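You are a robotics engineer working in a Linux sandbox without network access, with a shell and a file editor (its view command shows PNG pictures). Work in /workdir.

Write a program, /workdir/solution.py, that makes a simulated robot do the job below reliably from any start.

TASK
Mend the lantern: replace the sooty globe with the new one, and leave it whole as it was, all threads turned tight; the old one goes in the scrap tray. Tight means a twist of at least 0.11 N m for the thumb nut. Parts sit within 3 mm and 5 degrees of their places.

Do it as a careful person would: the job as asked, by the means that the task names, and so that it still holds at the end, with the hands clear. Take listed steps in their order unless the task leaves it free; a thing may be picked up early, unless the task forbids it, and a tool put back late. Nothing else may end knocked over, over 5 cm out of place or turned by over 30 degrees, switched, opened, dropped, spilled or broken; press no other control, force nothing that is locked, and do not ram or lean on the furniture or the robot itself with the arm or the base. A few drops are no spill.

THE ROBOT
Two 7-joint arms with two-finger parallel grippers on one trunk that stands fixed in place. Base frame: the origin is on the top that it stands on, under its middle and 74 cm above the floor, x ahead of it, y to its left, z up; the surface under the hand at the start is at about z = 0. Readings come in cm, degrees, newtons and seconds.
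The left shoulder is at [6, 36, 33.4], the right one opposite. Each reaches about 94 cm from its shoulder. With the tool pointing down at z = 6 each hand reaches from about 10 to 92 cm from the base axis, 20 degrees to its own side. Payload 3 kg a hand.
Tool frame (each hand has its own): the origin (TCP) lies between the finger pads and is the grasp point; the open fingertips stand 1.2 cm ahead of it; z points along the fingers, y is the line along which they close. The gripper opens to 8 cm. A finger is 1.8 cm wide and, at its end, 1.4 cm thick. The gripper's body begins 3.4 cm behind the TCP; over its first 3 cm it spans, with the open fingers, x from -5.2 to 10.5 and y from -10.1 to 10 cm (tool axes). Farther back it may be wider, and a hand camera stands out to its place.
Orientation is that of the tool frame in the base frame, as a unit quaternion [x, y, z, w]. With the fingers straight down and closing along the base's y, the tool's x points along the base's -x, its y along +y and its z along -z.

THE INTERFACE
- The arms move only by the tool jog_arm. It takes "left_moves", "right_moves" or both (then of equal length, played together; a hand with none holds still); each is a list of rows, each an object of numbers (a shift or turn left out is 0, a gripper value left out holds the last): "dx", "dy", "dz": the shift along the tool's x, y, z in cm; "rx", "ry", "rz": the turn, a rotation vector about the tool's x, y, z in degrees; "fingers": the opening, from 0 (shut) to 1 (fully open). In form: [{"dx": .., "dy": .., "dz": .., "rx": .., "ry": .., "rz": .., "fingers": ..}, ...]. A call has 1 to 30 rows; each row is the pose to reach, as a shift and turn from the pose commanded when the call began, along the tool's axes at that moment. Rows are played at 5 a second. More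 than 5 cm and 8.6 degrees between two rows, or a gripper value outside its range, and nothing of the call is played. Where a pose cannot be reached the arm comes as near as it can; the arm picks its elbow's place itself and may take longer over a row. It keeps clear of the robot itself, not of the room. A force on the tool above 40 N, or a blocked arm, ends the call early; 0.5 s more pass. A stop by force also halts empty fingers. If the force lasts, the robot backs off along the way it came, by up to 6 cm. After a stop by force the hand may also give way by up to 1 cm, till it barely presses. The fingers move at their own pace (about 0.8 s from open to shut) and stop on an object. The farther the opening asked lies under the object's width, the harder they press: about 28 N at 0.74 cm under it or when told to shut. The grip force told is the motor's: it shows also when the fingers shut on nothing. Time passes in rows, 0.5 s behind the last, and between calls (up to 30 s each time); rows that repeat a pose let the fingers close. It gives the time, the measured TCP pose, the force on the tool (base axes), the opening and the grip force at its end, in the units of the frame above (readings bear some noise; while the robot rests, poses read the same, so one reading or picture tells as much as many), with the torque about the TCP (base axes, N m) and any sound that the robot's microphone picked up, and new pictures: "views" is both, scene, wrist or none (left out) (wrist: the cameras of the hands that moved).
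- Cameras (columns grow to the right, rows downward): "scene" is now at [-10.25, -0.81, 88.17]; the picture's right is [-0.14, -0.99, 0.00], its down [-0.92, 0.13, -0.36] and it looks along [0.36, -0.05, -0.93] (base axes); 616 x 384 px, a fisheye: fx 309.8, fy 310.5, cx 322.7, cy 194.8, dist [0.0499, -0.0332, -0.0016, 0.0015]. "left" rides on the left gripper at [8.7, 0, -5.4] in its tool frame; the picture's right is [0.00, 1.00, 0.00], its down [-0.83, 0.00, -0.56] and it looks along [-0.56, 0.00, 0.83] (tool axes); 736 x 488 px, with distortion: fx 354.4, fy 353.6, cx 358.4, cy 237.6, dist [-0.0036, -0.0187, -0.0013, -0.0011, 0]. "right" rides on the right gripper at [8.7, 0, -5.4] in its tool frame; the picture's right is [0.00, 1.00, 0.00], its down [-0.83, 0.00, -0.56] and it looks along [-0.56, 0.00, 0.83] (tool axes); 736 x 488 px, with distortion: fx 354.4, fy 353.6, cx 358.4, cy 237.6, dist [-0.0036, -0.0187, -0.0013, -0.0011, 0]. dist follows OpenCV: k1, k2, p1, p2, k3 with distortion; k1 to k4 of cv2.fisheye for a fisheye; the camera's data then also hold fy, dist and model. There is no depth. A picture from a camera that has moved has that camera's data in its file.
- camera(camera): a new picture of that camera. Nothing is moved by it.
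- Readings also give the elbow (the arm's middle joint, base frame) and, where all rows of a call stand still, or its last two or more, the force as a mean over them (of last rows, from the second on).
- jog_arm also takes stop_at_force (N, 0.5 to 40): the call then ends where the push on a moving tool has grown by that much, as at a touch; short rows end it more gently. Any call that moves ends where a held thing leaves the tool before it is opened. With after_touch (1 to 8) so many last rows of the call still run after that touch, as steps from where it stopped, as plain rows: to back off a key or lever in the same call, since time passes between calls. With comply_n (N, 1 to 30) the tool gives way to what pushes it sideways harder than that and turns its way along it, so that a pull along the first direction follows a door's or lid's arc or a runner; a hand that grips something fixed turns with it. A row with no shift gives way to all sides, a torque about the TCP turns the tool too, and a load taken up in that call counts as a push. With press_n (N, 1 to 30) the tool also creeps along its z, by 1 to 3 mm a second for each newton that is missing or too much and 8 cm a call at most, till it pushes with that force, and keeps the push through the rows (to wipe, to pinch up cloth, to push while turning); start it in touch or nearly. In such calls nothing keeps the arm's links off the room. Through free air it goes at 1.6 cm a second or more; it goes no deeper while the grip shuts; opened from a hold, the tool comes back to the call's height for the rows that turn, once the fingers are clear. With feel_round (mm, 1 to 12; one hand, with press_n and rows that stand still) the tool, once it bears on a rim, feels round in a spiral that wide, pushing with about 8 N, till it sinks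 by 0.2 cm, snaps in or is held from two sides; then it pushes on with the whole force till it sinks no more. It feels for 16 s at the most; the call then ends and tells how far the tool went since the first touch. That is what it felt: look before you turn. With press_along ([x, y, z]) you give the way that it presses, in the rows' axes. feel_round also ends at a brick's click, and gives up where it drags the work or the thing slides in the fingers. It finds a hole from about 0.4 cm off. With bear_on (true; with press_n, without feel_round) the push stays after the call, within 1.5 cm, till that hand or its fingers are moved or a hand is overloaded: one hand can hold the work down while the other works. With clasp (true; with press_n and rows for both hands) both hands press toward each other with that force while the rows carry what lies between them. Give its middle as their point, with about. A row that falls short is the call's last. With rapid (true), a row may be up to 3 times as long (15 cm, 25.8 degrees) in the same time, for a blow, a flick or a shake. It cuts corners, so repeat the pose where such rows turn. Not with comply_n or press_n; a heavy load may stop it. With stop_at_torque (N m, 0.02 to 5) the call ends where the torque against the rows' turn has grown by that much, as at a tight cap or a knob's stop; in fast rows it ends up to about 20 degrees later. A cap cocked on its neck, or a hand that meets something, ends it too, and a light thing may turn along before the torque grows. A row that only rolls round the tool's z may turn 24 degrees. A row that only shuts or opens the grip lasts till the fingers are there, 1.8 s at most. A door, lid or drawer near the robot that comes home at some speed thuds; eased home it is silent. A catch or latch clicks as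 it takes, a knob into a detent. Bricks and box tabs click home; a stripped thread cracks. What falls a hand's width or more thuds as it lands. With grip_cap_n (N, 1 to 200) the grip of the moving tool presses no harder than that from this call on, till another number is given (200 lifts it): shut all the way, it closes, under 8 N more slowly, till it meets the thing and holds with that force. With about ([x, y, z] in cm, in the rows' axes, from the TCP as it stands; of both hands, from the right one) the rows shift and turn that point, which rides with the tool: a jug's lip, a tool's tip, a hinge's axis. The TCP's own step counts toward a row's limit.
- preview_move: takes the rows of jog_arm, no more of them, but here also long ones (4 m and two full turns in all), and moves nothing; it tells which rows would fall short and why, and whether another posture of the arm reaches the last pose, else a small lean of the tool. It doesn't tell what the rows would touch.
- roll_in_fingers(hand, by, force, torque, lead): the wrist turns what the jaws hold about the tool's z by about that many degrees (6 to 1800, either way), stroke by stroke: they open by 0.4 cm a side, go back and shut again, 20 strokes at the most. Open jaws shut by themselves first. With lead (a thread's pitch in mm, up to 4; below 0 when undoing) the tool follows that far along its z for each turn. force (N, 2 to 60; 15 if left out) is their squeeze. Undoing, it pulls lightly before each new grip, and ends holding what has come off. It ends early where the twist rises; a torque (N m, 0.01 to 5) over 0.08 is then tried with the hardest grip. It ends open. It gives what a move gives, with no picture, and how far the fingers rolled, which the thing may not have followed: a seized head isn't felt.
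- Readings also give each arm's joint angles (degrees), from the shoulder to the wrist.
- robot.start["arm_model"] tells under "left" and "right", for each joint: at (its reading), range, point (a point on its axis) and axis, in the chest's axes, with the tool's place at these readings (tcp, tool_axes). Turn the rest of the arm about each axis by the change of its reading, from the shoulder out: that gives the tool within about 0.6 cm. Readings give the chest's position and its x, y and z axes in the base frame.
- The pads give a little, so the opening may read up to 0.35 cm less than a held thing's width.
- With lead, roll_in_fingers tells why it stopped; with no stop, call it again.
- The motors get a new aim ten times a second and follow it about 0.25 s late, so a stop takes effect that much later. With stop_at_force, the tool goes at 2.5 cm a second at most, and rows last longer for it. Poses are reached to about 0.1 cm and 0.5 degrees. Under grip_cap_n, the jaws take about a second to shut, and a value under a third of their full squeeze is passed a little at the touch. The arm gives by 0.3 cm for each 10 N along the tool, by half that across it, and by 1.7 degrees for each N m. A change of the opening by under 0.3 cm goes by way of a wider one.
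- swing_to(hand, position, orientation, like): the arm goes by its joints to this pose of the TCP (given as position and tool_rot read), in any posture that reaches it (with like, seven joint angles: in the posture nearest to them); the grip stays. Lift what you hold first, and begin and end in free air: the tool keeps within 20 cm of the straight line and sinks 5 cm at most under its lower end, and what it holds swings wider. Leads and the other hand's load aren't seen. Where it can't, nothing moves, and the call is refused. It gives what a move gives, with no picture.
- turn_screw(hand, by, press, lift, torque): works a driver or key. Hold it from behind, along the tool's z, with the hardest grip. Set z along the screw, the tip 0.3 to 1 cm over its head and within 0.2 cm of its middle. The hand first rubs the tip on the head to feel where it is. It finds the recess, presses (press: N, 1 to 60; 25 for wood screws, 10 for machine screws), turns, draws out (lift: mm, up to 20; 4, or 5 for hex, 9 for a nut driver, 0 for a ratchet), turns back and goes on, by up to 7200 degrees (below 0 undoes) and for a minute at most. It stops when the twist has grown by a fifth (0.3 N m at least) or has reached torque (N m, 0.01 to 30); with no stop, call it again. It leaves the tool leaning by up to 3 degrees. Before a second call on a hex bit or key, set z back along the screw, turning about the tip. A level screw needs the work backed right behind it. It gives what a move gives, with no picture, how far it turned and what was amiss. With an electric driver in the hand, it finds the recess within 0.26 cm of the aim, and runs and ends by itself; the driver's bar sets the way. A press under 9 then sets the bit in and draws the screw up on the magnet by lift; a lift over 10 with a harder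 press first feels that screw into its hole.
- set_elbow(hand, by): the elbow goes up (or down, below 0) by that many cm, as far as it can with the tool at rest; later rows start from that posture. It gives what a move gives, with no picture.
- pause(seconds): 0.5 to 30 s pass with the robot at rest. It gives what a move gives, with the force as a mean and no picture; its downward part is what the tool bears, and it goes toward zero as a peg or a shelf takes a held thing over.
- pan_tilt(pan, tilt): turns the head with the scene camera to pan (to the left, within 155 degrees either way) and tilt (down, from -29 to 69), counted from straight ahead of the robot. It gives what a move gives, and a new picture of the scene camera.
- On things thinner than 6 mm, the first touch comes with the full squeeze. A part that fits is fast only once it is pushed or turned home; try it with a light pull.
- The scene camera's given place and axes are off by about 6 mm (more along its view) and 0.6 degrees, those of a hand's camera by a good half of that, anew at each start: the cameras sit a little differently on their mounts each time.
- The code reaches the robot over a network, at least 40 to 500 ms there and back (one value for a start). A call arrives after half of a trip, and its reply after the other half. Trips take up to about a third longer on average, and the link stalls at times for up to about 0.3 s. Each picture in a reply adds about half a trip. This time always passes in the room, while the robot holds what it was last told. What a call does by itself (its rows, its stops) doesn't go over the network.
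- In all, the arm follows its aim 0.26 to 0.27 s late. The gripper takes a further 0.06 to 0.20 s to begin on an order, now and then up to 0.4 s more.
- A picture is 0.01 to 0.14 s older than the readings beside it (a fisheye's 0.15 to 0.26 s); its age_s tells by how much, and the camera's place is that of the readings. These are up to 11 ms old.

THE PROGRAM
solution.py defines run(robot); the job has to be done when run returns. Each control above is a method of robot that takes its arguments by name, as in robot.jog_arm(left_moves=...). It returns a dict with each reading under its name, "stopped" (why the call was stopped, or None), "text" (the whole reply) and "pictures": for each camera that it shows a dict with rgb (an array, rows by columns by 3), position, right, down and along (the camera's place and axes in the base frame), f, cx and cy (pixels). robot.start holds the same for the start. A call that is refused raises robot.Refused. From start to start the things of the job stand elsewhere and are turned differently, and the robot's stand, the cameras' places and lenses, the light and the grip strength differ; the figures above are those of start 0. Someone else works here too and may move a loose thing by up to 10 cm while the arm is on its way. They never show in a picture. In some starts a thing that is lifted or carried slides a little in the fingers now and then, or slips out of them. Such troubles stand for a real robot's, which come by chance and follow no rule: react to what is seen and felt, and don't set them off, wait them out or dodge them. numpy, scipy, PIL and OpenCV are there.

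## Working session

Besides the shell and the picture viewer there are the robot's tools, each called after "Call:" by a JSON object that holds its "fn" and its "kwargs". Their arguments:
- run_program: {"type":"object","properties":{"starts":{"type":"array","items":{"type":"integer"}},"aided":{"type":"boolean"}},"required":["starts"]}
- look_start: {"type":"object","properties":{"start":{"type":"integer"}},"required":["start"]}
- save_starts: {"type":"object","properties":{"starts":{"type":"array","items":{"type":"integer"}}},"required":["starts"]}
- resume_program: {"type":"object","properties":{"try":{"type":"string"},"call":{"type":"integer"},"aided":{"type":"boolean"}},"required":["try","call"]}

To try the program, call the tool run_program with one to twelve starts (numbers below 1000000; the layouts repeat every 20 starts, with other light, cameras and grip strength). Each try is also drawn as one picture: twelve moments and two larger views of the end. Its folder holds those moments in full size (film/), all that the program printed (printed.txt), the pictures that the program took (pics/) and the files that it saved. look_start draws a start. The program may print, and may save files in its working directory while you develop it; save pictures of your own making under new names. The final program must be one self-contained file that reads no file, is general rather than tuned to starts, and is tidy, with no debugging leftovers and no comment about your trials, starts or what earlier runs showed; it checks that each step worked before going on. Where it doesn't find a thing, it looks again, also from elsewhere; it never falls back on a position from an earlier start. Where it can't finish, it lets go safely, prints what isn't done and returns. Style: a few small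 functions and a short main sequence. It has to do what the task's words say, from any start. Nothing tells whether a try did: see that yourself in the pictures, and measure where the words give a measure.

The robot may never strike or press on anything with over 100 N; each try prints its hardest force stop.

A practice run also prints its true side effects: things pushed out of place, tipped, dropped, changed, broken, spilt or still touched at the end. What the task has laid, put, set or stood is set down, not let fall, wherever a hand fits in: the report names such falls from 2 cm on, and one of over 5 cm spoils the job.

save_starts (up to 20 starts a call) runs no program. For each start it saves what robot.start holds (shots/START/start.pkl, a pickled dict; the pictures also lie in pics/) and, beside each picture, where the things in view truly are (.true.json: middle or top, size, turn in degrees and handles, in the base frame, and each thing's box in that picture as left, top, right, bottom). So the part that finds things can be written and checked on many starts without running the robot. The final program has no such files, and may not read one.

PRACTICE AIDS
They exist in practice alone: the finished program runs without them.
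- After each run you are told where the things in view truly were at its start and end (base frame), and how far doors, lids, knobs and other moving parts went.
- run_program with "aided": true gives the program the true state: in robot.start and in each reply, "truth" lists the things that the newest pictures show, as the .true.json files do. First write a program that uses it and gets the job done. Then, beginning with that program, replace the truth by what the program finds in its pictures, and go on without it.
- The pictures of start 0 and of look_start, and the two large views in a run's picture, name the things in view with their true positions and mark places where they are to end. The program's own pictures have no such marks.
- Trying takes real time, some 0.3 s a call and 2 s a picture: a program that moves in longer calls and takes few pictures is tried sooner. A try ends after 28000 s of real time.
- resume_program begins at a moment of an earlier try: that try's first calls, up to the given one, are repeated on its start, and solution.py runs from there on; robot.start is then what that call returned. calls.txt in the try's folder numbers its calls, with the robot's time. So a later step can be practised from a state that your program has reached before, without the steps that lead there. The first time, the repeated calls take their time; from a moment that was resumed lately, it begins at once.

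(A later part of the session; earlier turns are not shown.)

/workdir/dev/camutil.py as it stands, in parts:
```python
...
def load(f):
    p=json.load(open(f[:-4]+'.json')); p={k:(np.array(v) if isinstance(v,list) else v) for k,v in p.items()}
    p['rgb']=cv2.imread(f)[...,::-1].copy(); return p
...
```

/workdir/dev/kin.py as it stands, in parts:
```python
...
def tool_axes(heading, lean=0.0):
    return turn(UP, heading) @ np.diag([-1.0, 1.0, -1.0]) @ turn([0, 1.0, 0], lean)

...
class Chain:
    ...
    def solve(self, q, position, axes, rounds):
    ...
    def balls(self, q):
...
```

View /tmp/a.png

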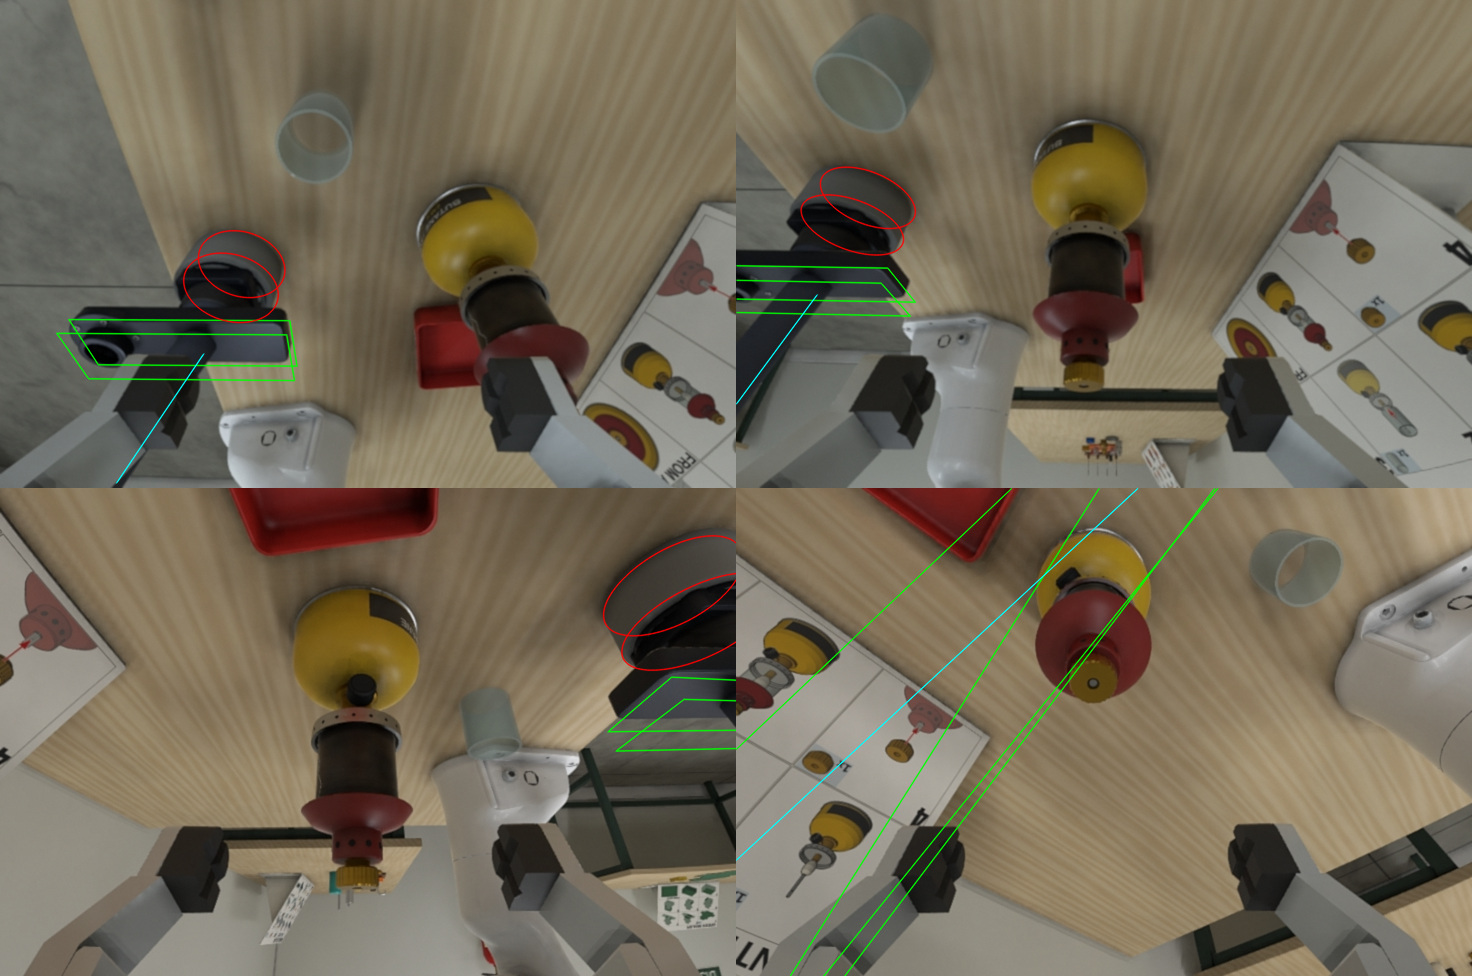

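```bash
cd /workdir; cat >> dev/kin.py <<'EOF'

TRAVEL = 36.0
PARKED = np.array([-80.0, 0, 0, 100, 0, 80, 0])

def post(xy, radius, top, bottom=-10.0):
    return (xy[0], xy[1], 0.0, 0.0, 0.0, radius, bottom, top)
def block(xy, yaw, half, top, bottom=-10.0):
    return (xy[0], xy[1], np.radians(yaw), half[0], half[1], 0.0, bottom, top)

def distance(points, solids):
    x, y, yaw, half_x, half_y, radius, bottom, top = np.array(solids).T
    dx, dy, z = points[..., :1] - x, points[..., 1:2] - y, points[..., 2:]
    u = np.abs(dx * np.cos(yaw) + dy * np.sin(yaw)) - half_x
    v = np.abs(dy * np.cos(yaw) - dx * np.sin(yaw)) - half_y
    flat = np.hypot(np.maximum(u, 0), np.maximum(v, 0)) - radius
    return (np.hypot(np.maximum(flat, 0), np.maximum(np.maximum(z - top, bottom - z), 0)) ).min(-1)

FIXED = [post((0, 0), 5.3, 9), block((-2, 0), 0, (9.4, 3), 11, 9), post((-1.5, 0), 3.5, 25), post((-6, 0), 5, 55),
         post((6, 36), 7.3, 27), post((6, -36), 7.3, 27), block((0, 36), 0, (10, 9.5), 8), block((0, -36), 0, (10, 9.5), 8)]

def clearance(chain, q, solids, other):
    c, r = chain.balls(q)
    far, rf = c[:, 7:], r[7:]
    gap = (distance(far, solids + FIXED) - rf).min(1)
    gap = np.minimum(gap, (far[:, :-2, 2] - rf[:-2]).min(1) + 1)
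    gap = np.minimum(gap, (np.linalg.norm(c[:, 14:, None] - c[:, None, :4], axis=3) - r[14:, None] - r[:4]).min((1, 2)))
    oc, orad = other
    gap = np.minimum(gap, (np.linalg.norm(c[:, :, None] - oc[0, :7], axis=3) - r[:, None] - orad[:7]).min((1, 2)))
    return gap

def seeds(chain, xy, headings):
    bearing = np.degrees(np.arctan2(xy[1] - chain.points[0, 1], xy[0] - chain.points[0, 0]))
    out = []
    for swivel in (0, -40, 40, -80, 80):
        for heading in headings:
            roll = (-chain.side * (bearing - heading) + 45 + 180) % 360 - 180 - 45
            out.append([-chain.side * bearing + swivel, 15, -swivel, 115, 0, 50, roll])
    return np.clip(out, chain.low + 5, chain.high - 5), np.tile(headings, 5)

def postures(chain, xy, low, lean, solids, other, top=TRAVEL):
    q, headings = seeds(chain, xy, np.arange(0, 360, 15.0))
    axes = tool_axes(headings, lean)
    score = np.full(len(q), 6.0)
    for k, z in enumerate(np.linspace(low, top, int((top - low) / 4) + 2)):
        q, solved = chain.solve(q, np.array([*xy, z]), axes, 25 if k == 0 else 4)
        margin = np.minimum(q - chain.low, chain.high - q)
        margin[:, 3] = np.minimum(chain.high[3] - q[:, 3], (q[:, 3] - 30))*2
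        score = np.minimum(score, np.minimum(margin.min(1) / 4, clearance(chain, q, solids, other)))
        score[~solved] = -10
    score -= (np.abs(q[:, 2]) + np.abs(q[:, 4])) / 200
    order = np.argsort(-score)
    return score[order], headings[order], q[order]

def leaflet_solids(xy, yaw):
    back = np.array([-np.sin(np.radians(yaw)), np.cos(np.radians(yaw))])
    return [block(np.array(xy) + back * k / 2, yaw, (21, 9.7 - k / 2), top) for k, top in ((0, 9), (4.5, 18), (9, 26.5))]
def lantern_solids(xy, bare=False):
    return [post(xy, 5.5, 7.5), post(xy, 3.4, 11.5)] + ([post(xy,0.4,20.7)] if bare else [post(xy, 3.7, 18), post(xy, 1.5, 20.8)])
EOF
cat > dev/t_plan.py <<'EOF'
import sys,pickle,json,time
sys.path.insert(0,'dev')
from kin import *
FL={11:([60,-25],-90),12:([55,-15],-90)}
for s in range(20):
    d=pickle.load(open(f'shots/{s}/start.pkl','rb'))
    o={x['name']:x for x in json.load(open(f'shots/{s}/pics/000_scene.true.json'))['things']}
    g=lambda n:np.array((o[n].get('centre') or o[n].get('top'))[:2])
    L,G,T=g('gas lantern'),g('new globe'),g('scrap tray')
    leaf=leaflet_solids(g('leaflet'),o['leaflet']['yaw']) if 'leaflet' in o else leaflet_solids(*FL[s])
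    tray=[block(T,o['scrap tray']['yaw'],(6.5,5.5),3)]; globe=[post(G,2.8,6.2)]
    ch={h:Chain(d['arm_model'][h],np.array(d['chest position'])) for h in ('left','right')}
    t=time.time(); line=f'{s:2d} '
    for h,oh in (('left','right'),('right','left')):
        other=ch[oh].balls(PARKED[None])
        line+=h[0].upper()+': '
        for name,xy,low,lean,sol in (('nut',L,19.2,0,leaf+tray+globe),('glo',L,15.6,45,leaf+tray+globe+lantern_solids(L,True)[:1]),('tray',T,5.6,45,leaf+globe+lantern_solids(L,True)),('new',G,5.2,45,leaf+tray+lantern_solids(L,True))):
            sc,hd,q=postures(ch[h],xy,low,lean,sol,other)
            line+=f'{name} {sc[0]:5.1f}@{hd[0]:3.0f} '
        line+=' | '
    print(line, round(time.time()-t,1))
EOF
python3 dev/t_plan.py
```

```text
 0 L: nut   6.0@  0 glo   6.0@300 tray   6.0@300 new   1.5@345  | R: nut   6.0@150 glo   6.0@ 60 tray   5.8@330 new   1.3@345  |  2.2
 1 L: nut   0.5@105 glo   6.0@330 tray   5.9@315 new   5.7@ 30  | R: nut   6.0@ 75 glo   5.9@ 30 tray   5.7@315 new   0.0@240  |  2.2
 2 L: nut   6.0@  0 glo   6.0@315 tray   4.3@285 new   1.8@255  | R: nut   6.0@330 glo   6.0@ 45 tray   1.7@  0 new   3.0@ 75  |  2.2
 3 L: nut -10.0@345 glo   6.0@300 tray   5.1@285 new   0.1@  0  | R: nut   1.3@210 glo   5.7@345 tray   4.2@ 60 new  -1.7@  0  |  1.8
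 4 L: nut   0.2@225 glo   6.0@315 tray   6.0@300 new   5.8@345  | R: nut   6.0@ 30 glo   5.9@ 45 tray   5.7@315 new   5.5@330  |  2.1
 5 L: nut -10.0@ 45 glo   6.0@315 tray   5.1@  0 new   5.8@ 15  | R: nut   4.2@150 glo   5.5@345 tray   5.1@  0 new   2.3@345  |  2.0
 6 L: nut -10.0@225 glo   6.0@315 tray   5.7@210 new   5.7@ 30  | R: nut   5.8@150 glo   5.8@  0 tray   5.8@120 new   5.5@150  |  2.3
 7 L: nut   3.1@180 glo   6.0@300 tray   5.9@315 new   5.8@345  | R: nut   6.0@345 glo   6.0@ 60 tray   6.0@ 30 new   5.8@ 45  |  2.0
 8 L: nut   6.0@ 45 glo   6.0@315 tray   5.8@300 new   5.7@ 30  | R: nut   6.0@ 45 glo   6.0@ 45 tray   4.5@ 60 new   5.7@ 45  |  2.2
 9 L: nut   6.0@180 glo   6.0@285 tray   5.3@ 30 new   5.7@ 15  | R: nut   4.5@105 glo   6.0@ 60 tray   5.9@330 new   5.8@ 60  |  2.2
10 L: nut   6.0@315 glo   6.0@285 tray   3.2@330 new   4.8@ 30  | R: nut   6.0@240 glo   6.0@ 60 tray   3.2@ 75 new   5.7@ 30  |  2.5
11 L: nut   5.7@195 glo   6.0@315 tray   5.9@330 new   5.4@ 30  | R: nut   6.0@180 glo   6.0@ 60 tray   6.0@ 45 new   3.3@ 15  |  2.2
12 L: nut -10.0@ 30 glo   6.0@315 tray   5.9@300 new   1.2@  0  | R: nut   5.2@ 90 glo   5.7@345 tray   6.0@ 45 new   1.2@  0  |  2.3
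13 L: nut   6.0@210 glo   6.0@315 tray   5.6@330 new   4.0@ 30  | R: nut   6.0@150 glo   6.0@ 60 tray   5.1@345 new   4.0@ 30  |  1.9
14 L: nut   6.0@  0 glo   6.0@315 tray   3.8@ 15 new   5.8@330  | R: nut   6.0@  0 glo   6.0@ 45 tray   5.6@ 45 new   5.6@ 15  |  2.4
15 L: nut   6.0@165 glo   6.0@345 tray   6.0@300 new   5.8@ 15  | R: nut   6.0@225 glo   5.8@345 tray   5.7@345 new   2.6@270  |  2.1
16 L: nut   6.0@ 30 glo   6.0@300 tray   5.7@ 15 new   5.7@ 45  | R: nut   6.0@180 glo   6.0@ 60 tray   5.9@ 30 new   3.1@180  |  2.4
17 L: nut   6.0@  0 glo   6.0@315 tray   5.4@ 15 new   4.8@300  | R: nut   6.0@  0 glo   6.0@ 45 tray   5.6@ 15 new   4.8@315  |  1.8
18 L: nut   6.0@240 glo   5.8@240 tray   4.2@ 45 new   5.8@330  | R: nut   6.0@225 glo   6.0@ 60 tray   5.1@ 90 new   5.6@ 15  |  2.1
19 L: nut   3.3@ 15 glo   6.0@300 tray   6.0@300 new   5.7@  0  | R: nut   5.2@195 glo   6.0@ 60 tray   6.0@ 45 new   5.6@ 15  |  1.5
```

```bash
cd /workdir; cat > dev/t_plan2.py <<'EOF'
import sys,pickle,json,time
sys.path.insert(0,'dev')
from kin import *
FL={11:([60,-25],-90),12:([55,-15],-90)}
def postures2(chain, xy, low, lean, solids, other, slant, top=TRAVEL):
    q, headings = seeds(chain, xy, np.arange(0, 360, 10.0))
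    axes = tool_axes(headings, lean)
    score = np.full(len(q), 6.0); why=np.zeros(len(q))
    back=np.stack([np.cos(np.radians(headings)),np.sin(np.radians(headings)),0*headings],1)*np.sign(lean)
    for k, z in enumerate(np.linspace(low, top, int((top - low) / 3) + 2)):
        P=np.array([*xy, z])+back*slant*max(0,z-low-8)
        q, solved = chain.solve(q, P, axes, 25 if k == 0 else 4)
        margin = np.minimum(q - chain.low, chain.high - q)
        margin[:, 3] = np.minimum(chain.high[3] - q[:, 3], (q[:, 3] - 30))*2
        s=np.minimum(margin.min(1) / 4, clearance(chain, q, solids, other))
        why[s<score]=z
        score = np.minimum(score, s)
        score[~solved] = -10
    score -= (np.abs(q[:, 2]) + np.abs(q[:, 4])) / 200
    order = np.argsort(-score)
    return score[order], headings[order], q[order], why[order]
for s in (0,2,3,12,13):
    d=pickle.load(open(f'shots/{s}/start.pkl','rb'))
    o={x['name']:x for x in json.load(open(f'shots/{s}/pics/000_scene.true.json'))['things']}
    g=lambda n:np.array((o[n].get('centre') or o[n].get('top'))[:2])
    L,G,T=g('gas lantern'),g('new globe'),g('scrap tray')
    leaf=leaflet_solids(g('leaflet'),o['leaflet']['yaw']) if 'leaflet' in o else leaflet_solids(*FL[s])
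    tray=[block(T,o['scrap tray']['yaw'],(6.5,5.5),3)]; globe=[post(G,2.8,6.2)]
    ch={h:Chain(d['arm_model'][h],np.array(d['chest position'])) for h in ('left','right')}
    for h,oh in (('left','right'),('right','left')):
        other=ch[oh].balls(PARKED[None])
        for slant in (0,0.4,0.8):
            line=f'{s} {h} slant {slant}: '
            for lean in (45,60,75,-45,0):
                sc,hd,q,why=postures2(ch[h],G,5.2,lean,leaf+tray+lantern_solids(L,True),other,slant)
                line+=f'lean{lean} {sc[0]:5.1f}@{hd[0]:3.0f} z{why[0]:2.0f}  '
            print(line)
EOF
python3 dev/t_plan2.py
```

```text
0 left slant 0: lean45   1.6@350 z 5  lean60  -0.2@190 z 5  lean75  -1.0@180 z33  lean-45   1.0@170 z 5  lean0 -10.0@  0 z 5  
0 left slant 0.4: lean45   1.6@350 z14  lean60  -0.3@ 20 z 5  lean75  -0.5@180 z 5  lean-45   1.0@170 z 5  lean0 -10.0@  0 z 5  
0 left slant 0.8: lean45   1.7@350 z 5  lean60  -0.3@ 20 z 5  lean75  -0.4@180 z 5  lean-45   1.0@170 z 5  lean0 -10.0@  0 z 5  
0 right slant 0: lean45   1.6@350 z 5  lean60  -0.3@ 20 z 5  lean75  -1.0@ 30 z 5  lean-45   1.3@180 z 5  lean0  -2.5@  0 z25  
0 right slant 0.4: lean45   1.6@350 z 5  lean60  -0.3@ 20 z 5  lean75  -1.2@ 20 z 5  lean-45   1.3@180 z 5  lean0  -2.5@  0 z25  
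0 right slant 0.8: lean45   1.7@350 z 5  lean60  -0.3@ 20 z 5  lean75  -1.2@ 20 z 5  lean-45   1.4@180 z 5  lean0  -2.5@  0 z25  
2 left slant 0: lean45   2.0@230 z 8  lean60   1.1@ 50 z 5  lean75   1.2@ 50 z 5  lean-45   1.2@220 z 5  lean0  -0.3@110 z 5  
2 left slant 0.4: lean45   1.8@310 z 5  lean60   1.2@ 50 z 5  lean75   1.2@ 50 z 5  lean-45   1.2@220 z 5  lean0  -0.3@110 z 5  
2 left slant 0.8: lean45   1.8@310 z 5  lean60   1.2@ 50 z 5  lean75   1.5@ 60 z19  lean-45   1.2@220 z 5  lean0  -0.3@110 z 5  
2 right slant 0: lean45   3.7@ 70 z14  lean60   2.5@ 70 z14  lean75   1.8@ 60 z 5  lean-45   1.9@250 z 5  lean0   4.0@ 10 z 5  
2 right slant 0.4: lean45   2.6@ 60 z 5  lean60   0.2@ 40 z 5  lean75  -1.5@ 30 z 5  lean-45   1.8@240 z 5  lean0   4.0@ 10 z 5  
2 right slant 0.8: lean45   1.5@310 z 5  lean60  -1.2@310 z 5  lean75  -2.3@ 10 z 5  lean-45   1.3@200 z 5  lean0   4.0@ 10 z 5  
3 left slant 0: lean45   0.1@  0 z14  lean60   1.3@ 30 z16  lean75   1.4@ 40 z19  lean-45   0.1@180 z14  lean0 -10.0@ 30 z 5  
3 left slant 0.4: lean45   0.2@  0 z 5  lean60   1.5@ 30 z 5  lean75   1.5@ 40 z11  lean-45   0.2@180 z 5  lean0 -10.0@ 30 z 5  
3 left slant 0.8: lean45   0.2@  0 z 5  lean60   1.5@ 30 z 5  lean75   1.5@ 40 z11  lean-45   0.2@180 z 5  lean0 -10.0@ 30 z 5  
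3 right slant 0: lean45  -1.8@  0 z22  lean60  -0.8@  0 z 5  lean75  -3.4@310 z 5  lean-45  -0.9@170 z 5  lean0  -2.8@170 z19  
3 right slant 0.4: lean45  -0.1@  0 z19  lean60  -0.8@  0 z 5  lean75  -3.4@310 z 5  lean-45   0.0@180 z 5  lean0  -2.8@170 z19  
3 right slant 0.8: lean45  -0.8@350 z 5  lean60  -3.3@320 z 5  lean75  -3.4@310 z 5  lean-45  -1.3@160 z 5  lean0  -2.8@170 z19  
12 left slant 0: lean45   1.3@ 20 z 5  lean60  -0.3@340 z 8  lean75  -0.1@340 z11  lean-45   1.2@180 z 5  lean0  -0.2@200 z11  
12 left slant 0.4: lean45   1.3@ 20 z 5  lean60  -0.3@340 z 8  lean75  -0.1@340 z11  lean-45   1.2@180 z 5  lean0  -0.2@200 z11  
12 left slant 0.8: lean45   1.3@ 20 z 5  lean60  -0.3@340 z 8  lean75  -0.1@340 z11  lean-45   1.2@180 z 5  lean0  -0.2@200 z11  
12 right slant 0: lean45   1.3@ 20 z 5  lean60  -0.4@340 z 8  lean75  -0.3@340 z11  lean-45   1.2@180 z 5  lean0  -3.6@  0 z 5  
12 right slant 0.4: lean45   1.4@ 20 z 5  lean60  -0.4@340 z 8  lean75  -0.2@340 z11  lean-45   1.2@180 z 5  lean0  -3.6@  0 z 5  
12 right slant 0.8: lean45   1.4@ 20 z 5  lean60  -0.3@340 z 8  lean75  -0.2@340 z11  lean-45   1.2@180 z 5  lean0  -3.6@  0 z 5  
13 left slant 0: lean45   4.0@ 30 z 5  lean60   3.7@ 30 z 5  lean75   1.8@ 20 z 5  lean-45   1.8@150 z 5  lean0 -10.0@110 z 5  
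13 left slant 0.4: lean45   4.0@ 30 z 5  lean60   3.7@ 30 z 5  lean75   1.8@ 20 z 5  lean-45   1.8@150 z 5  lean0 -10.0@110 z 5  
13 left slant 0.8: lean45   4.0@ 30 z 5  lean60   3.7@ 30 z 5  lean75   1.8@ 20 z 5  lean-45   1.8@150 z 5  lean0 -10.0@110 z 5  
13 right slant 0: lean45   4.0@ 30 z 5  lean60   3.7@ 30 z 5  lean75   1.7@ 20 z 5  lean-45   1.8@230 z 5  lean0   6.0@170 z 0  
13 right slant 0.4: lean45   2.5@ 10 z 5  lean60   1.6@ 10 z 5  lean75   1.0@ 10 z36  lean-45   1.7@190 z 5  lean0   6.0@170 z 0  
13 right slant 0.8: lean45   2.2@330 z 5  lean60   0.3@350 z 5  lean75  -0.7@350 z 5  lean-45   1.7@180 z 5  lean0   6.0@170 z 0  
```

```bash
cd /workdir; df -h . | tail -1; cat > dev/a1.py <<'EOF'
import numpy as np, cv2, pickle
from scipy.spatial.transform import Rotation

UP = np.array([0.0, 0.0, 1.0])
TRAVEL = 36.0
PARKED = np.array([-80.0, 0, 0, 100, 0, 80, 0])
HAND_BALLS = np.array(
    [(0, y, z, r) for y in (-7.6, -5, -2.5, 0, 2.5, 5, 7.6) for z, r in ((-5.6, 2.4), (-8.0, 2.8))]
    + [(9.8, 0, -7.2, 2.5), (6.5, 0, -8.7, 1.3), (-4.0, 0, -6.3, 2.0), (-4.0, 0, -8.5, 2.0)]
    + [(0, y, -12.5, 3.0) for y in (-6.5, 6.5)] + [(0, 0, z, 4.8) for z in (-14, -19, -24)]
    + [(0, y, -2.0, 1.4) for y in (-5.3, 5.3)])

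class Failed(Exception): pass

def turn(axis, degrees):
    return Rotation.from_rotvec(np.multiply.outer(np.radians(degrees), axis)).as_matrix()

def tool_axes(heading, lean=0.0):
    return turn(UP, heading) @ np.diag([-1.0, 1.0, -1.0]) @ turn([0, 1.0, 0], lean)

def at(xy, z): return np.array([xy[0], xy[1], z], float)

def post(xy, radius, top, bottom=-10.0):
    return (xy[0], xy[1], 0.0, 0.0, 0.0, radius, bottom, top)
def block(xy, yaw, half, top, bottom=-10.0):
    return (xy[0], xy[1], np.radians(yaw), half[0], half[1], 0.0, bottom, top)

def distance(points, solids):
    x, y, yaw, half_x, half_y, radius, bottom, top = np.array(solids).T
    dx, dy, z = points[..., :1] - x, points[..., 1:2] - y, points[..., 2:]
    u = np.abs(dx * np.cos(yaw) + dy * np.sin(yaw)) - half_x
    v = np.abs(dy * np.cos(yaw) - dx * np.sin(yaw)) - half_y
    flat = np.hypot(np.maximum(u, 0), np.maximum(v, 0)) - radius
    return np.hypot(np.maximum(flat, 0), np.maximum(np.maximum(z - top, bottom - z), 0)).min(-1)

FIXED = [post((0, 0), 5.3, 9), block((-2, 0), 0, (9.4, 3), 11, 9), post((-1.5, 0), 3.5, 25), post((-6, 0), 5, 55)]
FIXED += [s for y in (-36, 36) for s in (post((6, y), 6.3, 27), post((6, y), 7.5, 9), block((-1, y), 0, (9, 9.5), 7))]

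class Chain:
    def __init__(self, model, chest):
        self.at = np.array(model["at"])
        self.low, self.high = np.array(model["range"]).T
        self.points = np.array(model["point"]) + chest
        self.axes = np.array(model["axis"])
        self.axes /= np.linalg.norm(self.axes, axis=1, keepdims=True)
        self.tcp = np.array(model["tcp"]) + chest
        self.tool = Rotation.from_matrix(np.array(model["tool_axes"]).T).as_matrix()
        self.side = np.sign(self.points[0, 1])

    def forward(self, q):
        rot, shift = np.tile(np.eye(3), (len(q), 1, 1)), np.zeros((len(q), 3))
        points, axes = [], []
        for j in range(7):
            points.append(rot @ self.points[j] + shift)
            axes.append(rot @ self.axes[j])
            rot = rot @ turn(self.axes[j], q[:, j] - self.at[j])
            shift = points[-1] - rot @ self.points[j]
        return rot @ self.tcp + shift, rot @ self.tool, np.stack(points, 1), np.stack(axes, 1)

    def solve(self, q, position, axes, rounds):
        for _ in range(rounds + 1):
            tcp, rot, points, joints = self.forward(q)
            error = np.hstack([(position - tcp) / 30, Rotation.from_matrix(axes @ rot.transpose(0, 2, 1)).as_rotvec()])
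            jac = np.concatenate([np.cross(joints, tcp[:, None] - points) / 30, joints], 2)
            step = jac @ np.linalg.solve(jac.transpose(0, 2, 1) @ jac + 1e-3 * np.eye(6), error[..., None])
            step = np.degrees(step[..., 0])
            step *= np.minimum(1, 25 / (np.abs(step).max(1, keepdims=True) + 1e-9))
            q = np.clip(q + step, self.low, self.high)
        return q, np.linalg.norm(error, axis=1) < 0.005

    def balls(self, q):
        tcp, rot, p, a = self.forward(q)
        forearm, out = -self.side * a[:, 4], -self.side * a[:, 5]
        body = [(p[:, 1] + k * a[:, 1], 6.0) for k in (-7, 7)]
        body += [(p[:, 1] + k * (p[:, 2] - p[:, 1]), 6.0) for k in (0.3, 0.55, 0.8)]
        body += [(p[:, 3] + k * a[:, 3], 5.7) for k in (-6, 6)]
        body += [(p[:, 4] - k * forearm, 5.7) for k in (33, 27, 21)]
        body += [(p[:, 4] - k * forearm + 8 * out, 4.5) for k in (16, 11, 5.5, 0)]
        body += [(p[:, 4] + k * out, 5.2) for k in (0, 5)]
        hand = tcp[:, None] + HAND_BALLS[:, :3] @ rot.transpose(0, 2, 1)
        return (np.concatenate([np.stack([c for c, _ in body], 1), hand], 1),
                np.concatenate([[r for _, r in body], HAND_BALLS[:, 3]]))

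def clearance(arm, q, solids):
    c, r = arm.chain.balls(q)
    far, rf = c[:, 7:], r[7:]
    gap = (distance(far, solids + FIXED) - rf).min(1)
    gap = np.minimum(gap, (far[:, :-2, 2] - rf[:-2]).min(1) + 2)
    gap = np.minimum(gap, (np.linalg.norm(c[:, 14:, None] - c[:, None, :4], axis=3) - r[14:, None] - r[:4]).min((1, 2)))
    oc, orad = arm.other.chain.balls(PARKED[None])
    return np.minimum(gap, (np.linalg.norm(c[:, :, None] - oc[0, :7], axis=3) - r[:, None] - orad[:7]).min((1, 2)))

def postures(arm, xy, low, lean, solids, spin=False):
    chain = arm.chain
    bearing = np.degrees(np.arctan2(xy[1] - chain.points[0, 1], xy[0] - chain.points[0, 0]))
    rolls = np.arange(-60.0, -20, 10) if spin else np.arange(-220.0, 135, 10)
    swivel, roll = [g.ravel() for g in np.meshgrid([0, -30, 30, -70, 70], rolls)]
    q = np.array([0, 15, 0, 115, 0, 50, 0]) + np.zeros((len(roll), 1))
    q[:, 0], q[:, 2], q[:, 6] = -chain.side * bearing + swivel, -swivel, roll
    axes = tool_axes(bearing + chain.side * roll, lean)
    score = np.full(len(q), 6.0)
    for k, z in enumerate(np.linspace(low, TRAVEL, int((TRAVEL - low) / 4) + 2)):
        q, solved = chain.solve(q, at(xy, z), axes, 25 if k == 0 else 4)
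        margin = np.minimum(q - chain.low, chain.high - q)
        margin[:, 3] = 2 * np.minimum(margin[:, 3], q[:, 3] - 30)
        score = np.minimum(score, margin.min(1) / 4)
        for extra in (np.arange(0, 360, 45) if spin else [0]):
            score = np.minimum(score, clearance(arm, q + extra * np.eye(7)[6], solids))
        score[~solved] = -10
    score -= (np.abs(q[:, 2]) + np.abs(q[:, 4]) + np.abs(q[:, 6] + 45) / 4) / 200
    return [(score[i], axes[i], q[i]) for i in np.argsort(-score)[:12]]

SHOTS = []
class Arm:
    def __init__(self, robot, name):
        self.robot, self.name = robot, name
        self.chain = Chain(robot.start["arm_model"][name], np.array(robot.start["chest position"]))
        self.take(robot.start)
        self.aim = self.position, self.axes
        self.parked = False

    def take(self, reply):
        get = lambda key: np.array(reply[f"{self.name}_{key}"], float)
        self.position, self.axes = get("position"), Rotation.from_quat(get("tool_rot")).as_matrix()
        self.force, self.moment, self.joints = get("force"), get("moment"), get("joint angles")
        self.width, self.grip, self.stopped = float(get("width")), float(get("grasp_force")), reply["stopped"]
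        self.reply = reply

    def say(self, tag):
        x = [l for l in self.reply['text'].split('\n') if not l.startswith(('left_','right_','chest','head pan','clock')) and 'joints allow' not in l]
        err = self.position - self.aim[0]; rerr = Rotation.from_matrix(self.aim[1].T @ self.axes).as_rotvec(degrees=True)
        print(f"{self.reply['clock']:6.1f} {self.name[0]} {tag:10s} p{self.position} e{np.round(err,2)} r{np.round(rerr,1)} F{self.force} M{self.moment} w{self.width} g{self.grip} q{np.round(self.joints).astype(int)}", ' | '.join(x))

    def jog(self, rows, tag='jog', **options):
        rows = [{k: float(v) for k, v in row.items()} for row in rows]
        self.take(self.robot.jog_arm(**{f"{self.name}_moves": rows}, **options))
        self.short = "out of reach" in self.reply["text"]
        last = lambda keys: np.array([rows[-1].get(k, 0.0) for k in keys])
        p, axes = self.aim
        self.aim = p + axes @ last(("dx", "dy", "dz")), axes @ Rotation.from_rotvec(last(("rx", "ry", "rz")), degrees=True).as_matrix()
        self.say(tag)
        if self.stopped or self.short:
            self.aim = self.position, self.axes
        elif "press_n" in options:
            z = self.aim[1][:, 2]
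            self.aim = self.aim[0] + z * ((self.position - self.aim[0]) @ z), self.aim[1]
        self.parked = False

    def glide(self, position, axes=None, step=3.0, hold=0, tag='glide', **options):
        axes = self.aim[1] if axes is None else axes
        while True:
            shift = self.aim[1].T @ (position - self.aim[0])
            spin = Rotation.from_matrix(self.aim[1].T @ axes).as_rotvec(degrees=True)
            n = int(max(np.linalg.norm(shift) / step, np.linalg.norm(spin) / 6)) + 1
            parts = list(np.arange(1, n + 1) / n) + [1.0] * hold
            self.jog([dict(zip(("dx", "dy", "dz", "rx", "ry", "rz"), np.r_[shift, spin] * k)) for k in parts[:30]], tag, **options)
            if self.stopped or self.short or len(parts) <= 30:
                return not (self.stopped or self.short)

    def settle(self, position, axes):
        for _ in range(3):
            miss = position - self.position
            twist = axes @ self.axes.T
            if np.linalg.norm(miss) < 0.04 and Rotation.from_matrix(twist).magnitude() < 0.007:
                return
            self.glide(self.aim[0] + miss, twist @ self.aim[1], step=0.5, hold=1, tag='settle')

    def fingers(self, width, **options):
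        self.jog([{"fingers": width / 8}] * 2, 'fingers', **options)

    def roll(self, degrees, step=20.0, hold=0, **options):
        n = int(abs(degrees) / step) + 1
        self.jog([{}] * options.pop('wait', 0) + [{"rz": degrees * k / n} for k in range(1, n + 1)] + [{"rz": degrees}] * hold, 'roll', **options)

    def roll_room(self, sign):
        j = self.joints[6]
        return self.chain.high[6] - j if sign * self.chain.side < 0 else j - self.chain.low[6]

    def swing(self, position, axes, joints):
        try:
            self.take(self.robot.swing_to(hand=self.name, position=[float(v) for v in position],
                      orientation=Rotation.from_matrix(axes).as_quat().tolist(), like=[float(v) for v in joints]))
        except self.robot.Refused as e:
            print('refused', e)
            return False
        self.aim = (self.position, self.axes) if self.stopped else (np.array(position), axes)
        self.say('swing'); print('           wanted', np.round(joints))
        self.parked = False
        return not self.stopped

    def rise(self):
        if self.position[2] < TRAVEL - 2:
            self.glide(at(self.aim[0], TRAVEL), tag='rise')

    def park(self):
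        if not self.parked:
            self.rise()
            position, axes = self.chain.forward(PARKED[None])[:2]
            self.swing(position[0], axes[0], PARKED)
            self.parked = True

    def look(self, tag, camera=None):
        r = self.robot.camera(camera=camera or self.name)
        pic = dict(r["pictures"][camera or self.name])
        pic['rgb'] = cv2.imencode('.png', pic['rgb'])[1]
        SHOTS.append(dict(tag=tag, arm=self.name, pic=pic, position=self.position, axes=self.axes, width=self.width, truth=r['truth']))
        T = {}
        for o in r['truth']: T.setdefault(o['name'], o)
        print('       look', tag, '; '.join(f"{n} {o.get('centre') or o.get('top')} y{o['yaw']} t{o.get('tilt')}" for n, o in T.items() if n != 'leaflet'))
        return T

class Bench:
    def __init__(self): self.where, self.yaw, self.bare = {}, {}, False
    def learn(self, T):
        for n, o in T.items():
            self.where[n] = np.array(o.get('centre') or o.get('top'))[:2]; self.yaw[n] = o['yaw']
    def solids(self, *skip):
        w, out = self.where, []
        if 'leaflet' in w:
            yaw = self.yaw['leaflet']; back = np.array([-np.sin(np.radians(yaw)), np.cos(np.radians(yaw))])
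            out += [block(w['leaflet'] + back * k / 2, yaw, (21, 9.7 - k / 2), top) for k, top in ((0, 9), (4.5, 18), (9, 26.5))]
        out.append(block(w['scrap tray'], self.yaw['scrap tray'], (6.5, 5.5), 3))
        L = w['gas lantern']
        out.append(post(L, 5.5, 7.5))
        if 'gas lantern' not in skip:
            out += [post(L, 3.4, 11.5), post(L, 1, 20.7)] + ([] if self.bare else [post(L, 3.7, 18)])
        for n, r, h in (('new globe', 2.8, 6.2), ('sooty globe', 2.8, 6.6), ('hood', 3.7, 3.2), ('thumb nut', 1.3, 1.5)):
            if n not in skip and np.linalg.norm(w[n] - L) > 4: out.append(post(w[n], r, h))
        return out

def choose(arms, bench, stations, leans, spin=False):
    best = []
    for arm in arms:
        for lean in leans:
            scores = [postures(arm, xy, z, lean, bench.solids(*skip), spin)[0][0] for xy, z, skip in stations]
            best.append((min(scores) + 0.5 * (not arm.parked) - abs(lean - leans[0]) / 30, arm.name, lean, arm, np.round(scores, 1)))
    print('choose', [(b[1], b[2], b[4]) for b in best])
    _, _, lean, arm, _ = max(best, key=lambda b: b[0])
    arm.other.park()
    return arm, lean

def go_over(arm, bench, xy, z, lean, skip, spin=False):
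    arm.rise()
    for score, axes, q in postures(arm, xy, z, lean, bench.solids(*skip), spin):
        if score > -0.5 and arm.swing(at(xy, TRAVEL), axes, q):
            d = axes.T @ (UP * (z - TRAVEL))
            t = arm.robot.preview_move(**{arm.name + '_moves': [dict(dx=float(d[0]*k), dy=float(d[1]*k), dz=float(d[2]*k)) for k in np.linspace(0.1, 1, 10)]})['text']
            print('    score', round(score, 1), t)
            if t.startswith('every row'): return axes
    raise Failed('no way')

def free_spot(arm, bench, z):
    grid = np.array([(x, y) for x in np.arange(20, 56, 3.0) for y in np.arange(-30, 46, 3.0)])
    room = distance(np.c_[grid, np.ones(len(grid))], bench.solids() + FIXED)
    L = bench.where['gas lantern']
    merit = np.minimum(room, 12) - 0.1 * np.linalg.norm(grid - L, axis=1) - 0.15 * np.abs(np.linalg.norm(grid - arm.chain.points[0, :2], axis=1) - 50)
    for i in np.argsort(-merit)[:25]:
        if postures(arm, grid[i], z, 0, bench.solids())[0][0] > 3.5:
            return grid[i]
    raise Failed('no spot')

GRIP = {'thumb nut': (1.45, 0.75, 5.0, 200), 'hood': (3.1, 1.6, 5.5, 20), 'new globe': (5.2, 3.1, 8, 15), 'sooty globe': (5.2, 3.1, 8, 15)}

def grasp(arm, bench, name, foot, axes):
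    high, half, opening, cap = GRIP[name]
    arm.fingers(8)
    for above in (12, 4.5):
        arm.glide(at(bench.where[name], foot + high + above), axes, hold=1)
        bench.learn(arm.look(f'{name} above {above}'))
    goal = at(bench.where[name], foot + high)
    if opening < 8: arm.fingers(opening)
    arm.glide(goal + UP * 2.6, axes, hold=1)
    arm.settle(goal + UP * 2.6, axes)
    arm.glide(arm.aim[0] - UP * 2.6, step=0.4, stop_at_force=4, tag='down')
    arm.settle(goal, axes)
    arm.look(f'{name} around')
    arm.fingers(0, grip_cap_n=cap)

def lift(arm, name, by):
    arm.glide(arm.aim[0] + UP * 1.5, step=0.4, tag='lift')
    arm.glide(arm.aim[0] + UP * by, step=1.5, tag='lift')
    arm.look(f'{name} lifted')

def held(arm, name, tag):
    o = arm.look(f'{name} {tag}')[name]
    off = np.array(o['centre']) - arm.position
    print('       in hand', np.round(off, 2), 'tilt', o['tilt'])
    return off

def set_down(arm, bench, name, xy, foot, axes):
    high, half, opening, cap = GRIP[name]
    arm.glide(at(xy, foot + high + 5), axes, hold=1)
    off = held(arm, name, 'held')
    goal = at(xy, foot + half) - off
    arm.glide(goal + UP * 0.8, axes)
    arm.glide(goal - UP * 0.6, axes, step=0.08, stop_at_force=2.5, tag='touch')
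    arm.fingers(opening)
    arm.glide(arm.aim[0] + UP * 4.5, step=1.5)
    bench.learn(arm.look(f'{name} set'))

def calibrate(arm, bench, axes):
    if getattr(arm, 'calibrated', False): return
    arm.calibrated = True
    bench.learn(arm.look('calib top'))
    arm.glide(at(bench.where['gas lantern'], 27), axes, hold=1)
    arm.look('calib 0')
    for by in (-100, 200, -100):
        arm.roll(by, hold=1)
        if by != -100 or not hasattr(arm, 'c1'): bench.learn(arm.look('calib roll'))
        arm.c1 = 1

def unscrew(arm, bench):
    turned = 0
    for stroke in range(14):
        if stroke:
            arm.fingers(4.2)
        arm.roll(min(300, arm.roll_room(1) - 20), hold=1)
        T = arm.look('stroke'); bench.learn(T)
        arm.settle(at(T['thumb nut']['centre'], 20.8 + min(0.6, turned / 3600)), tool_axes(np.degrees(np.arctan2(-arm.axes[1, 0], -arm.axes[0, 0]))))
        arm.fingers(0, grip_cap_n=200)
        by = min(290, arm.roll_room(-1) - 20)
        if not stroke:
            arm.roll(-40, step=3, wait=5, press_n=15); by -= 40; turned += 40
        arm.roll(-by, wait=4, press_n=10); turned += by
        if turned > 1900:
            z = arm.aim[0].copy()
            if arm.glide(z + UP * 0.6, step=0.05, stop_at_force=2, tag='pull'):
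                arm.take(arm.robot.pause(seconds=0.6)); arm.say('weigh')
                if arm.force[2] > -1.8:
                    print('turned', turned); return
            arm.glide(z, step=0.1, tag='back')
    raise Failed('nut stays')

def seat(arm, bench, name, foot, axes, top):
    high, half, opening, cap = GRIP[name]
    arm.glide(at(bench.where['gas lantern'], 20.7 + high + 5), axes, hold=1)
    bench.learn(arm.look(f'{name} over high'))
    arm.glide(at(bench.where['gas lantern'], 20.7 + high + 1.2), axes, hold=1)
    off = held(arm, name, 'over')
    goal = at(bench.where['gas lantern'], foot + half) - off
    if 'globe' in name:
        arm.glide(goal + UP * 2.5, axes, step=0.5, stop_at_force=3)
        off = held(arm, name, 'near')
        goal = at(bench.where['gas lantern'], foot + half) - off
    arm.settle(at(goal, arm.position[2]), axes)
    arm.glide(at(arm.aim[0], goal[2] + 0.6), step=0.15, stop_at_force=2.5, tag='enter')
    if not arm.stopped:
        arm.glide(at(arm.aim[0], goal[2] - 0.5), step=0.06, stop_at_force=2.5, tag='touch')
    print('      left to go', arm.position[2] - goal[2])
    held(arm, name, 'seated')

def screw(arm, bench):
    turned = 0
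    for stroke in range(14):
        if stroke:
            arm.fingers(4.2)
            arm.roll(-min(300, arm.roll_room(-1) - 20), hold=1)
            T = arm.look('stroke'); bench.learn(T)
            arm.settle(at(T['thumb nut']['centre'], T['thumb nut']['centre'][2] + 0.75), tool_axes(np.degrees(np.arctan2(-arm.axes[1, 0], -arm.axes[0, 0]))))
            arm.fingers(0, grip_cap_n=200)
        else:
            arm.roll(-min(300, arm.roll_room(-1) - 20), wait=4, press_n=5)
        by = min(290, arm.roll_room(1) - 20)
        arm.roll(by, step=12, wait=4, press_n=10, stop_at_torque=0.1); turned += by
        if arm.stopped: break
    for k in range(8):
        arm.roll(4, step=1, wait=5, hold=5, press_n=15)
        if arm.moment[2] > 0.2: break
    arm.fingers(4.2)
    arm.glide(arm.aim[0] + UP * 4.5, step=1.5)
    arm.look('done')

def job(robot):
    arms = [Arm(robot, 'left'), Arm(robot, 'right')]
    arms[0].other, arms[1].other = arms[1], arms[0]
    for arm in arms: arm.park()
    robot.pan_tilt(pan=0, tilt=66)
    bench = Bench(); bench.learn(arms[0].look('survey', 'scene'))
    w = bench.where
    LAN = ('gas lantern',)
    arm, _ = choose(arms, bench, [(w['gas lantern'], 19.2, LAN)], [0], spin=True)
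    axes = go_over(arm, bench, w['gas lantern'], 19.2, 0, LAN, spin=True)
    calibrate(arm, bench, axes)
    arm.glide(at(w['gas lantern'], 24), hold=1); bench.learn(arm.look('nut on'))
    arm.fingers(4.2)
    arm.glide(at(w['gas lantern'], 20.8), step=0.5, stop_at_force=4)
    unscrew(arm, bench)
    lift(arm, 'thumb nut', 2)
    spot = free_spot(arm, bench, 1.4)
    set_down(arm, bench, 'thumb nut', spot, 0, go_over(arm, bench, spot, 1.4, 0, ('thumb nut',)))
    grasp(arm, bench, 'hood', 16.1, go_over(arm, bench, w['gas lantern'], 19.2, 0, LAN))
    lift(arm, 'hood', 5); bench.bare = True
    spot = free_spot(arm, bench, 3.1)
    set_down(arm, bench, 'hood', spot, 0, go_over(arm, bench, spot, 3.1, 0, ('hood',)))
    nut_arm = arm
    arm, lean = choose(arms, bench, [(w['gas lantern'], 15.6, LAN), (w['scrap tray'], 5.6, ())], [45, 58])
    grasp(arm, bench, 'sooty globe', 10.4, go_over(arm, bench, w['gas lantern'], 15.6, lean, LAN))
    lift(arm, 'sooty globe', 10.5)
    axes = go_over(arm, bench, w['scrap tray'], 5.6, lean, ('sooty globe',))
    bench.learn(arm.look('tray high'))
    set_down(arm, bench, 'sooty globe', w['scrap tray'], 0.4, axes)
    arm, lean = choose(arms, bench, [(w['gas lantern'], 15.6, LAN), (w['new globe'], 5.2, ('new globe',))], [45, 58])
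    grasp(arm, bench, 'new globe', 0, go_over(arm, bench, w['new globe'], 5.2, lean, ('new globe',)))
    lift(arm, 'new globe', 5)
    seat(arm, bench, 'new globe', 10.4, go_over(arm, bench, w['gas lantern'], 15.6, lean, LAN + ('new globe',)), 0)
    arm.fingers(8); arm.glide(arm.aim[0] + UP * 4.5, step=1.5); bench.learn(arm.look('globe in'))
    arm = nut_arm; arm.other.park()
    grasp(arm, bench, 'hood', 0, go_over(arm, bench, w['hood'], 3.1, 0, ('hood',)))
    lift(arm, 'hood', 4)
    seat(arm, bench, 'hood', 16.1, go_over(arm, bench, w['gas lantern'], 19.2, 0, LAN + ('hood',)), 0)
    arm.fingers(5.5); arm.glide(arm.aim[0] + UP * 4.5, step=1.5); bench.learn(arm.look('hood on')); bench.bare = False
    grasp(arm, bench, 'thumb nut', 0, go_over(arm, bench, w['thumb nut'], 1.4, 0, ('thumb nut',)))
    lift(arm, 'thumb nut', 3)
    seat(arm, bench, 'thumb nut', 19.9, go_over(arm, bench, w['gas lantern'], 19.2, 0, LAN + ('thumb nut',), spin=True), 0)
    screw(arm, bench)
    arm.park()
    arm.look('end', 'scene')

def run(robot):
    np.set_printoptions(suppress=True, linewidth=250)
    try: job(robot)
    except Failed as e: print('FAILED', e)
    finally: pickle.dump(SHOTS, open('shots.pkl', 'wb'))
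EOF
cp dev/a1.py solution.py
```

```text
/dev/vda        252G  1.5G   80G   2% /
```

Call:
{"fn": "run_program", "kwargs": {"starts": [0], "aided": true}}

```text
start 0: the program ran to its end; ended at 727 s after 437 calls; force stops 11, the hardest at 44 N; side effects: none; picture: runs/009_start0/film.png
truly, at the start (base frame, cm): gas lantern middle [25.0, 5.0, 10.4], turned -98.0 degrees; new globe middle [10.4, 15.8, 3.1], turned 119.0 degrees; hood middle [25.0, 5.0, 17.7], turned -98.0 degrees; thumb nut middle [25.0, 5.0, 20.1], turned -98.0 degrees; sooty globe middle [25.0, 5.0, 13.5], turned -98.0 degrees; scrap tray top [26.4, -11.7, 0.4], turned -83.0 degrees; leaflet middle [56.8, -12.7, 13.3], turned -91.0 degrees
truly, at the end (base frame, cm): gas lantern middle [24.9, 4.6, 10.4], turned -94.0 degrees; new globe middle [24.9, 4.5, 13.5], turned 65.0 degrees; hood middle [25.0, 4.6, 17.7], turned -81.0 degrees; thumb nut middle [53.5, 19.6, 0.8], turned -113.0 degrees; sooty globe middle [26.5, -11.6, 3.5], turned 159.0 degrees
 e[ 0.15  0.01 -0.01] r[ 0.3  0.  -0.2] F[-0.9  2.4 15.3] M[0.04 0.01 0.01] w2.45 g28.0 q[ 129  -67 -115  127  -85   57 -208] stops so far: 11, the hardest at 44 N
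 716.0 l roll       p[53.46 19.56  1.29] e[ 0.14 -0.   -0.  ] r[ 0.5  0.  -3.4] F[-0.5  2.5 15.2] M[0.05 0.05 0.02] w2.45 g28.2 q[ 129  -67 -115  127  -85   57 -209] left hand out of reach, approached as far as the arm can: row 7 (row 7: joint 7 at its end (1 is at the shoulder); short by 0.0 cm and 1.0 degrees) | stops so far: 11, the hardest at 44 N
 716.8 l roll       p[53.46 19.57  1.28] e[ 0.    0.01 -0.01] r[-0.2 -0.1 -3.9] F[-0.5  1.4 15.6] M[0.03 0.01 0.02] w2.45 g28.1 q[ 126  -73 -112  127  -89   62 -209] left hand out of reach, approached as far as the arm can: row 1 (row 1: joint 7 at its end (1 is at the shoulder); short by 0.0 cm and 0.0 degrees) | stops so far: 11, the hardest at 44 N
 718.7 l fingers    p[53.47 19.58  1.28] e[0.01 0.01 0.  ] r[-0.2  0.   0. ] F[ 0.  -0.1 -0.1] M[-0.01  0.    0.  ] w4.16 g0.0 q[ 126  -73 -112  127  -88   62 -209] stops so far: 11, the hardest at 44 N
 719.6 l glide      p[53.47 19.58  1.28] e[ 0.01  0.01 -4.5 ] r[-0.2  0.   0. ] F[-0.3 -0.4 -0.1] M[-0.01  0.01  0.03] w4.16 g0.0 q[ 126  -73 -112  127  -88   62 -209] left hand out of reach, approached as far as the arm can: row 1 (row 1: joint 7 at its end (1 is at the shoulder); short by 0.6 cm and 0.0 degrees) | stops so far: 11, the hardest at 44 N
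       look done gas lantern [24.9, 4.6, 10.4] y-94.0 t0; new globe [24.9, 4.5, 13.5] y65.0 t0; hood [25.0, 4.6, 17.7] y-81.0 t0; thumb nut [53.5, 19.6, 0.8] y-113.0 t0; sooty globe [26.5, -11.6, 3.5] y159.0 t0; scrap tray [26.4, -11.7, 0.4] y-83.0 tNone
 720.6 l rise       p[53.36 19.55  2.23] e[ -0.11  -0.03 -33.77] r[0. 0. 0.] F[ 1.  -0.4 -0.1] M[0.01 0.   0.  ] w4.16 g0.0 q[ 125  -75 -110  127  -89   66 -209] left hand out of reach, approached as far as the arm can: row 1 (row 1: joint 7 at its end (1 is at the shoulder); short by 1.9 cm and 0.0 degrees) | stops so far: 11, the hardest at 44 N
 727.2 l swing      p[15.75 91.45 45.75] e[-0.03  0.02 -0.02] r[-0.   0.  -0.2] F[ 0.4 -0.5 -0.6] M[-0.02 -0.02 -0.05] w4.16 g0.0 q[-69   0 -11 100   0  80   0] stops so far: 11, the hardest at 44 N
           wanted [-80.   0.   0. 100.   0.  80.   0.]
       look end gas lantern [24.9, 4.6, 10.4] y-94.0 t0; new globe [24.9, 4.5, 13.5] y65.0 t0; hood [25.0, 4.6, 17.7] y-81.0 t0; thumb nut [53.5, 19.6, 0.8] y-113.0 t0; sooty globe [26.5, -11.6, 3.5] y159.0 t0
```

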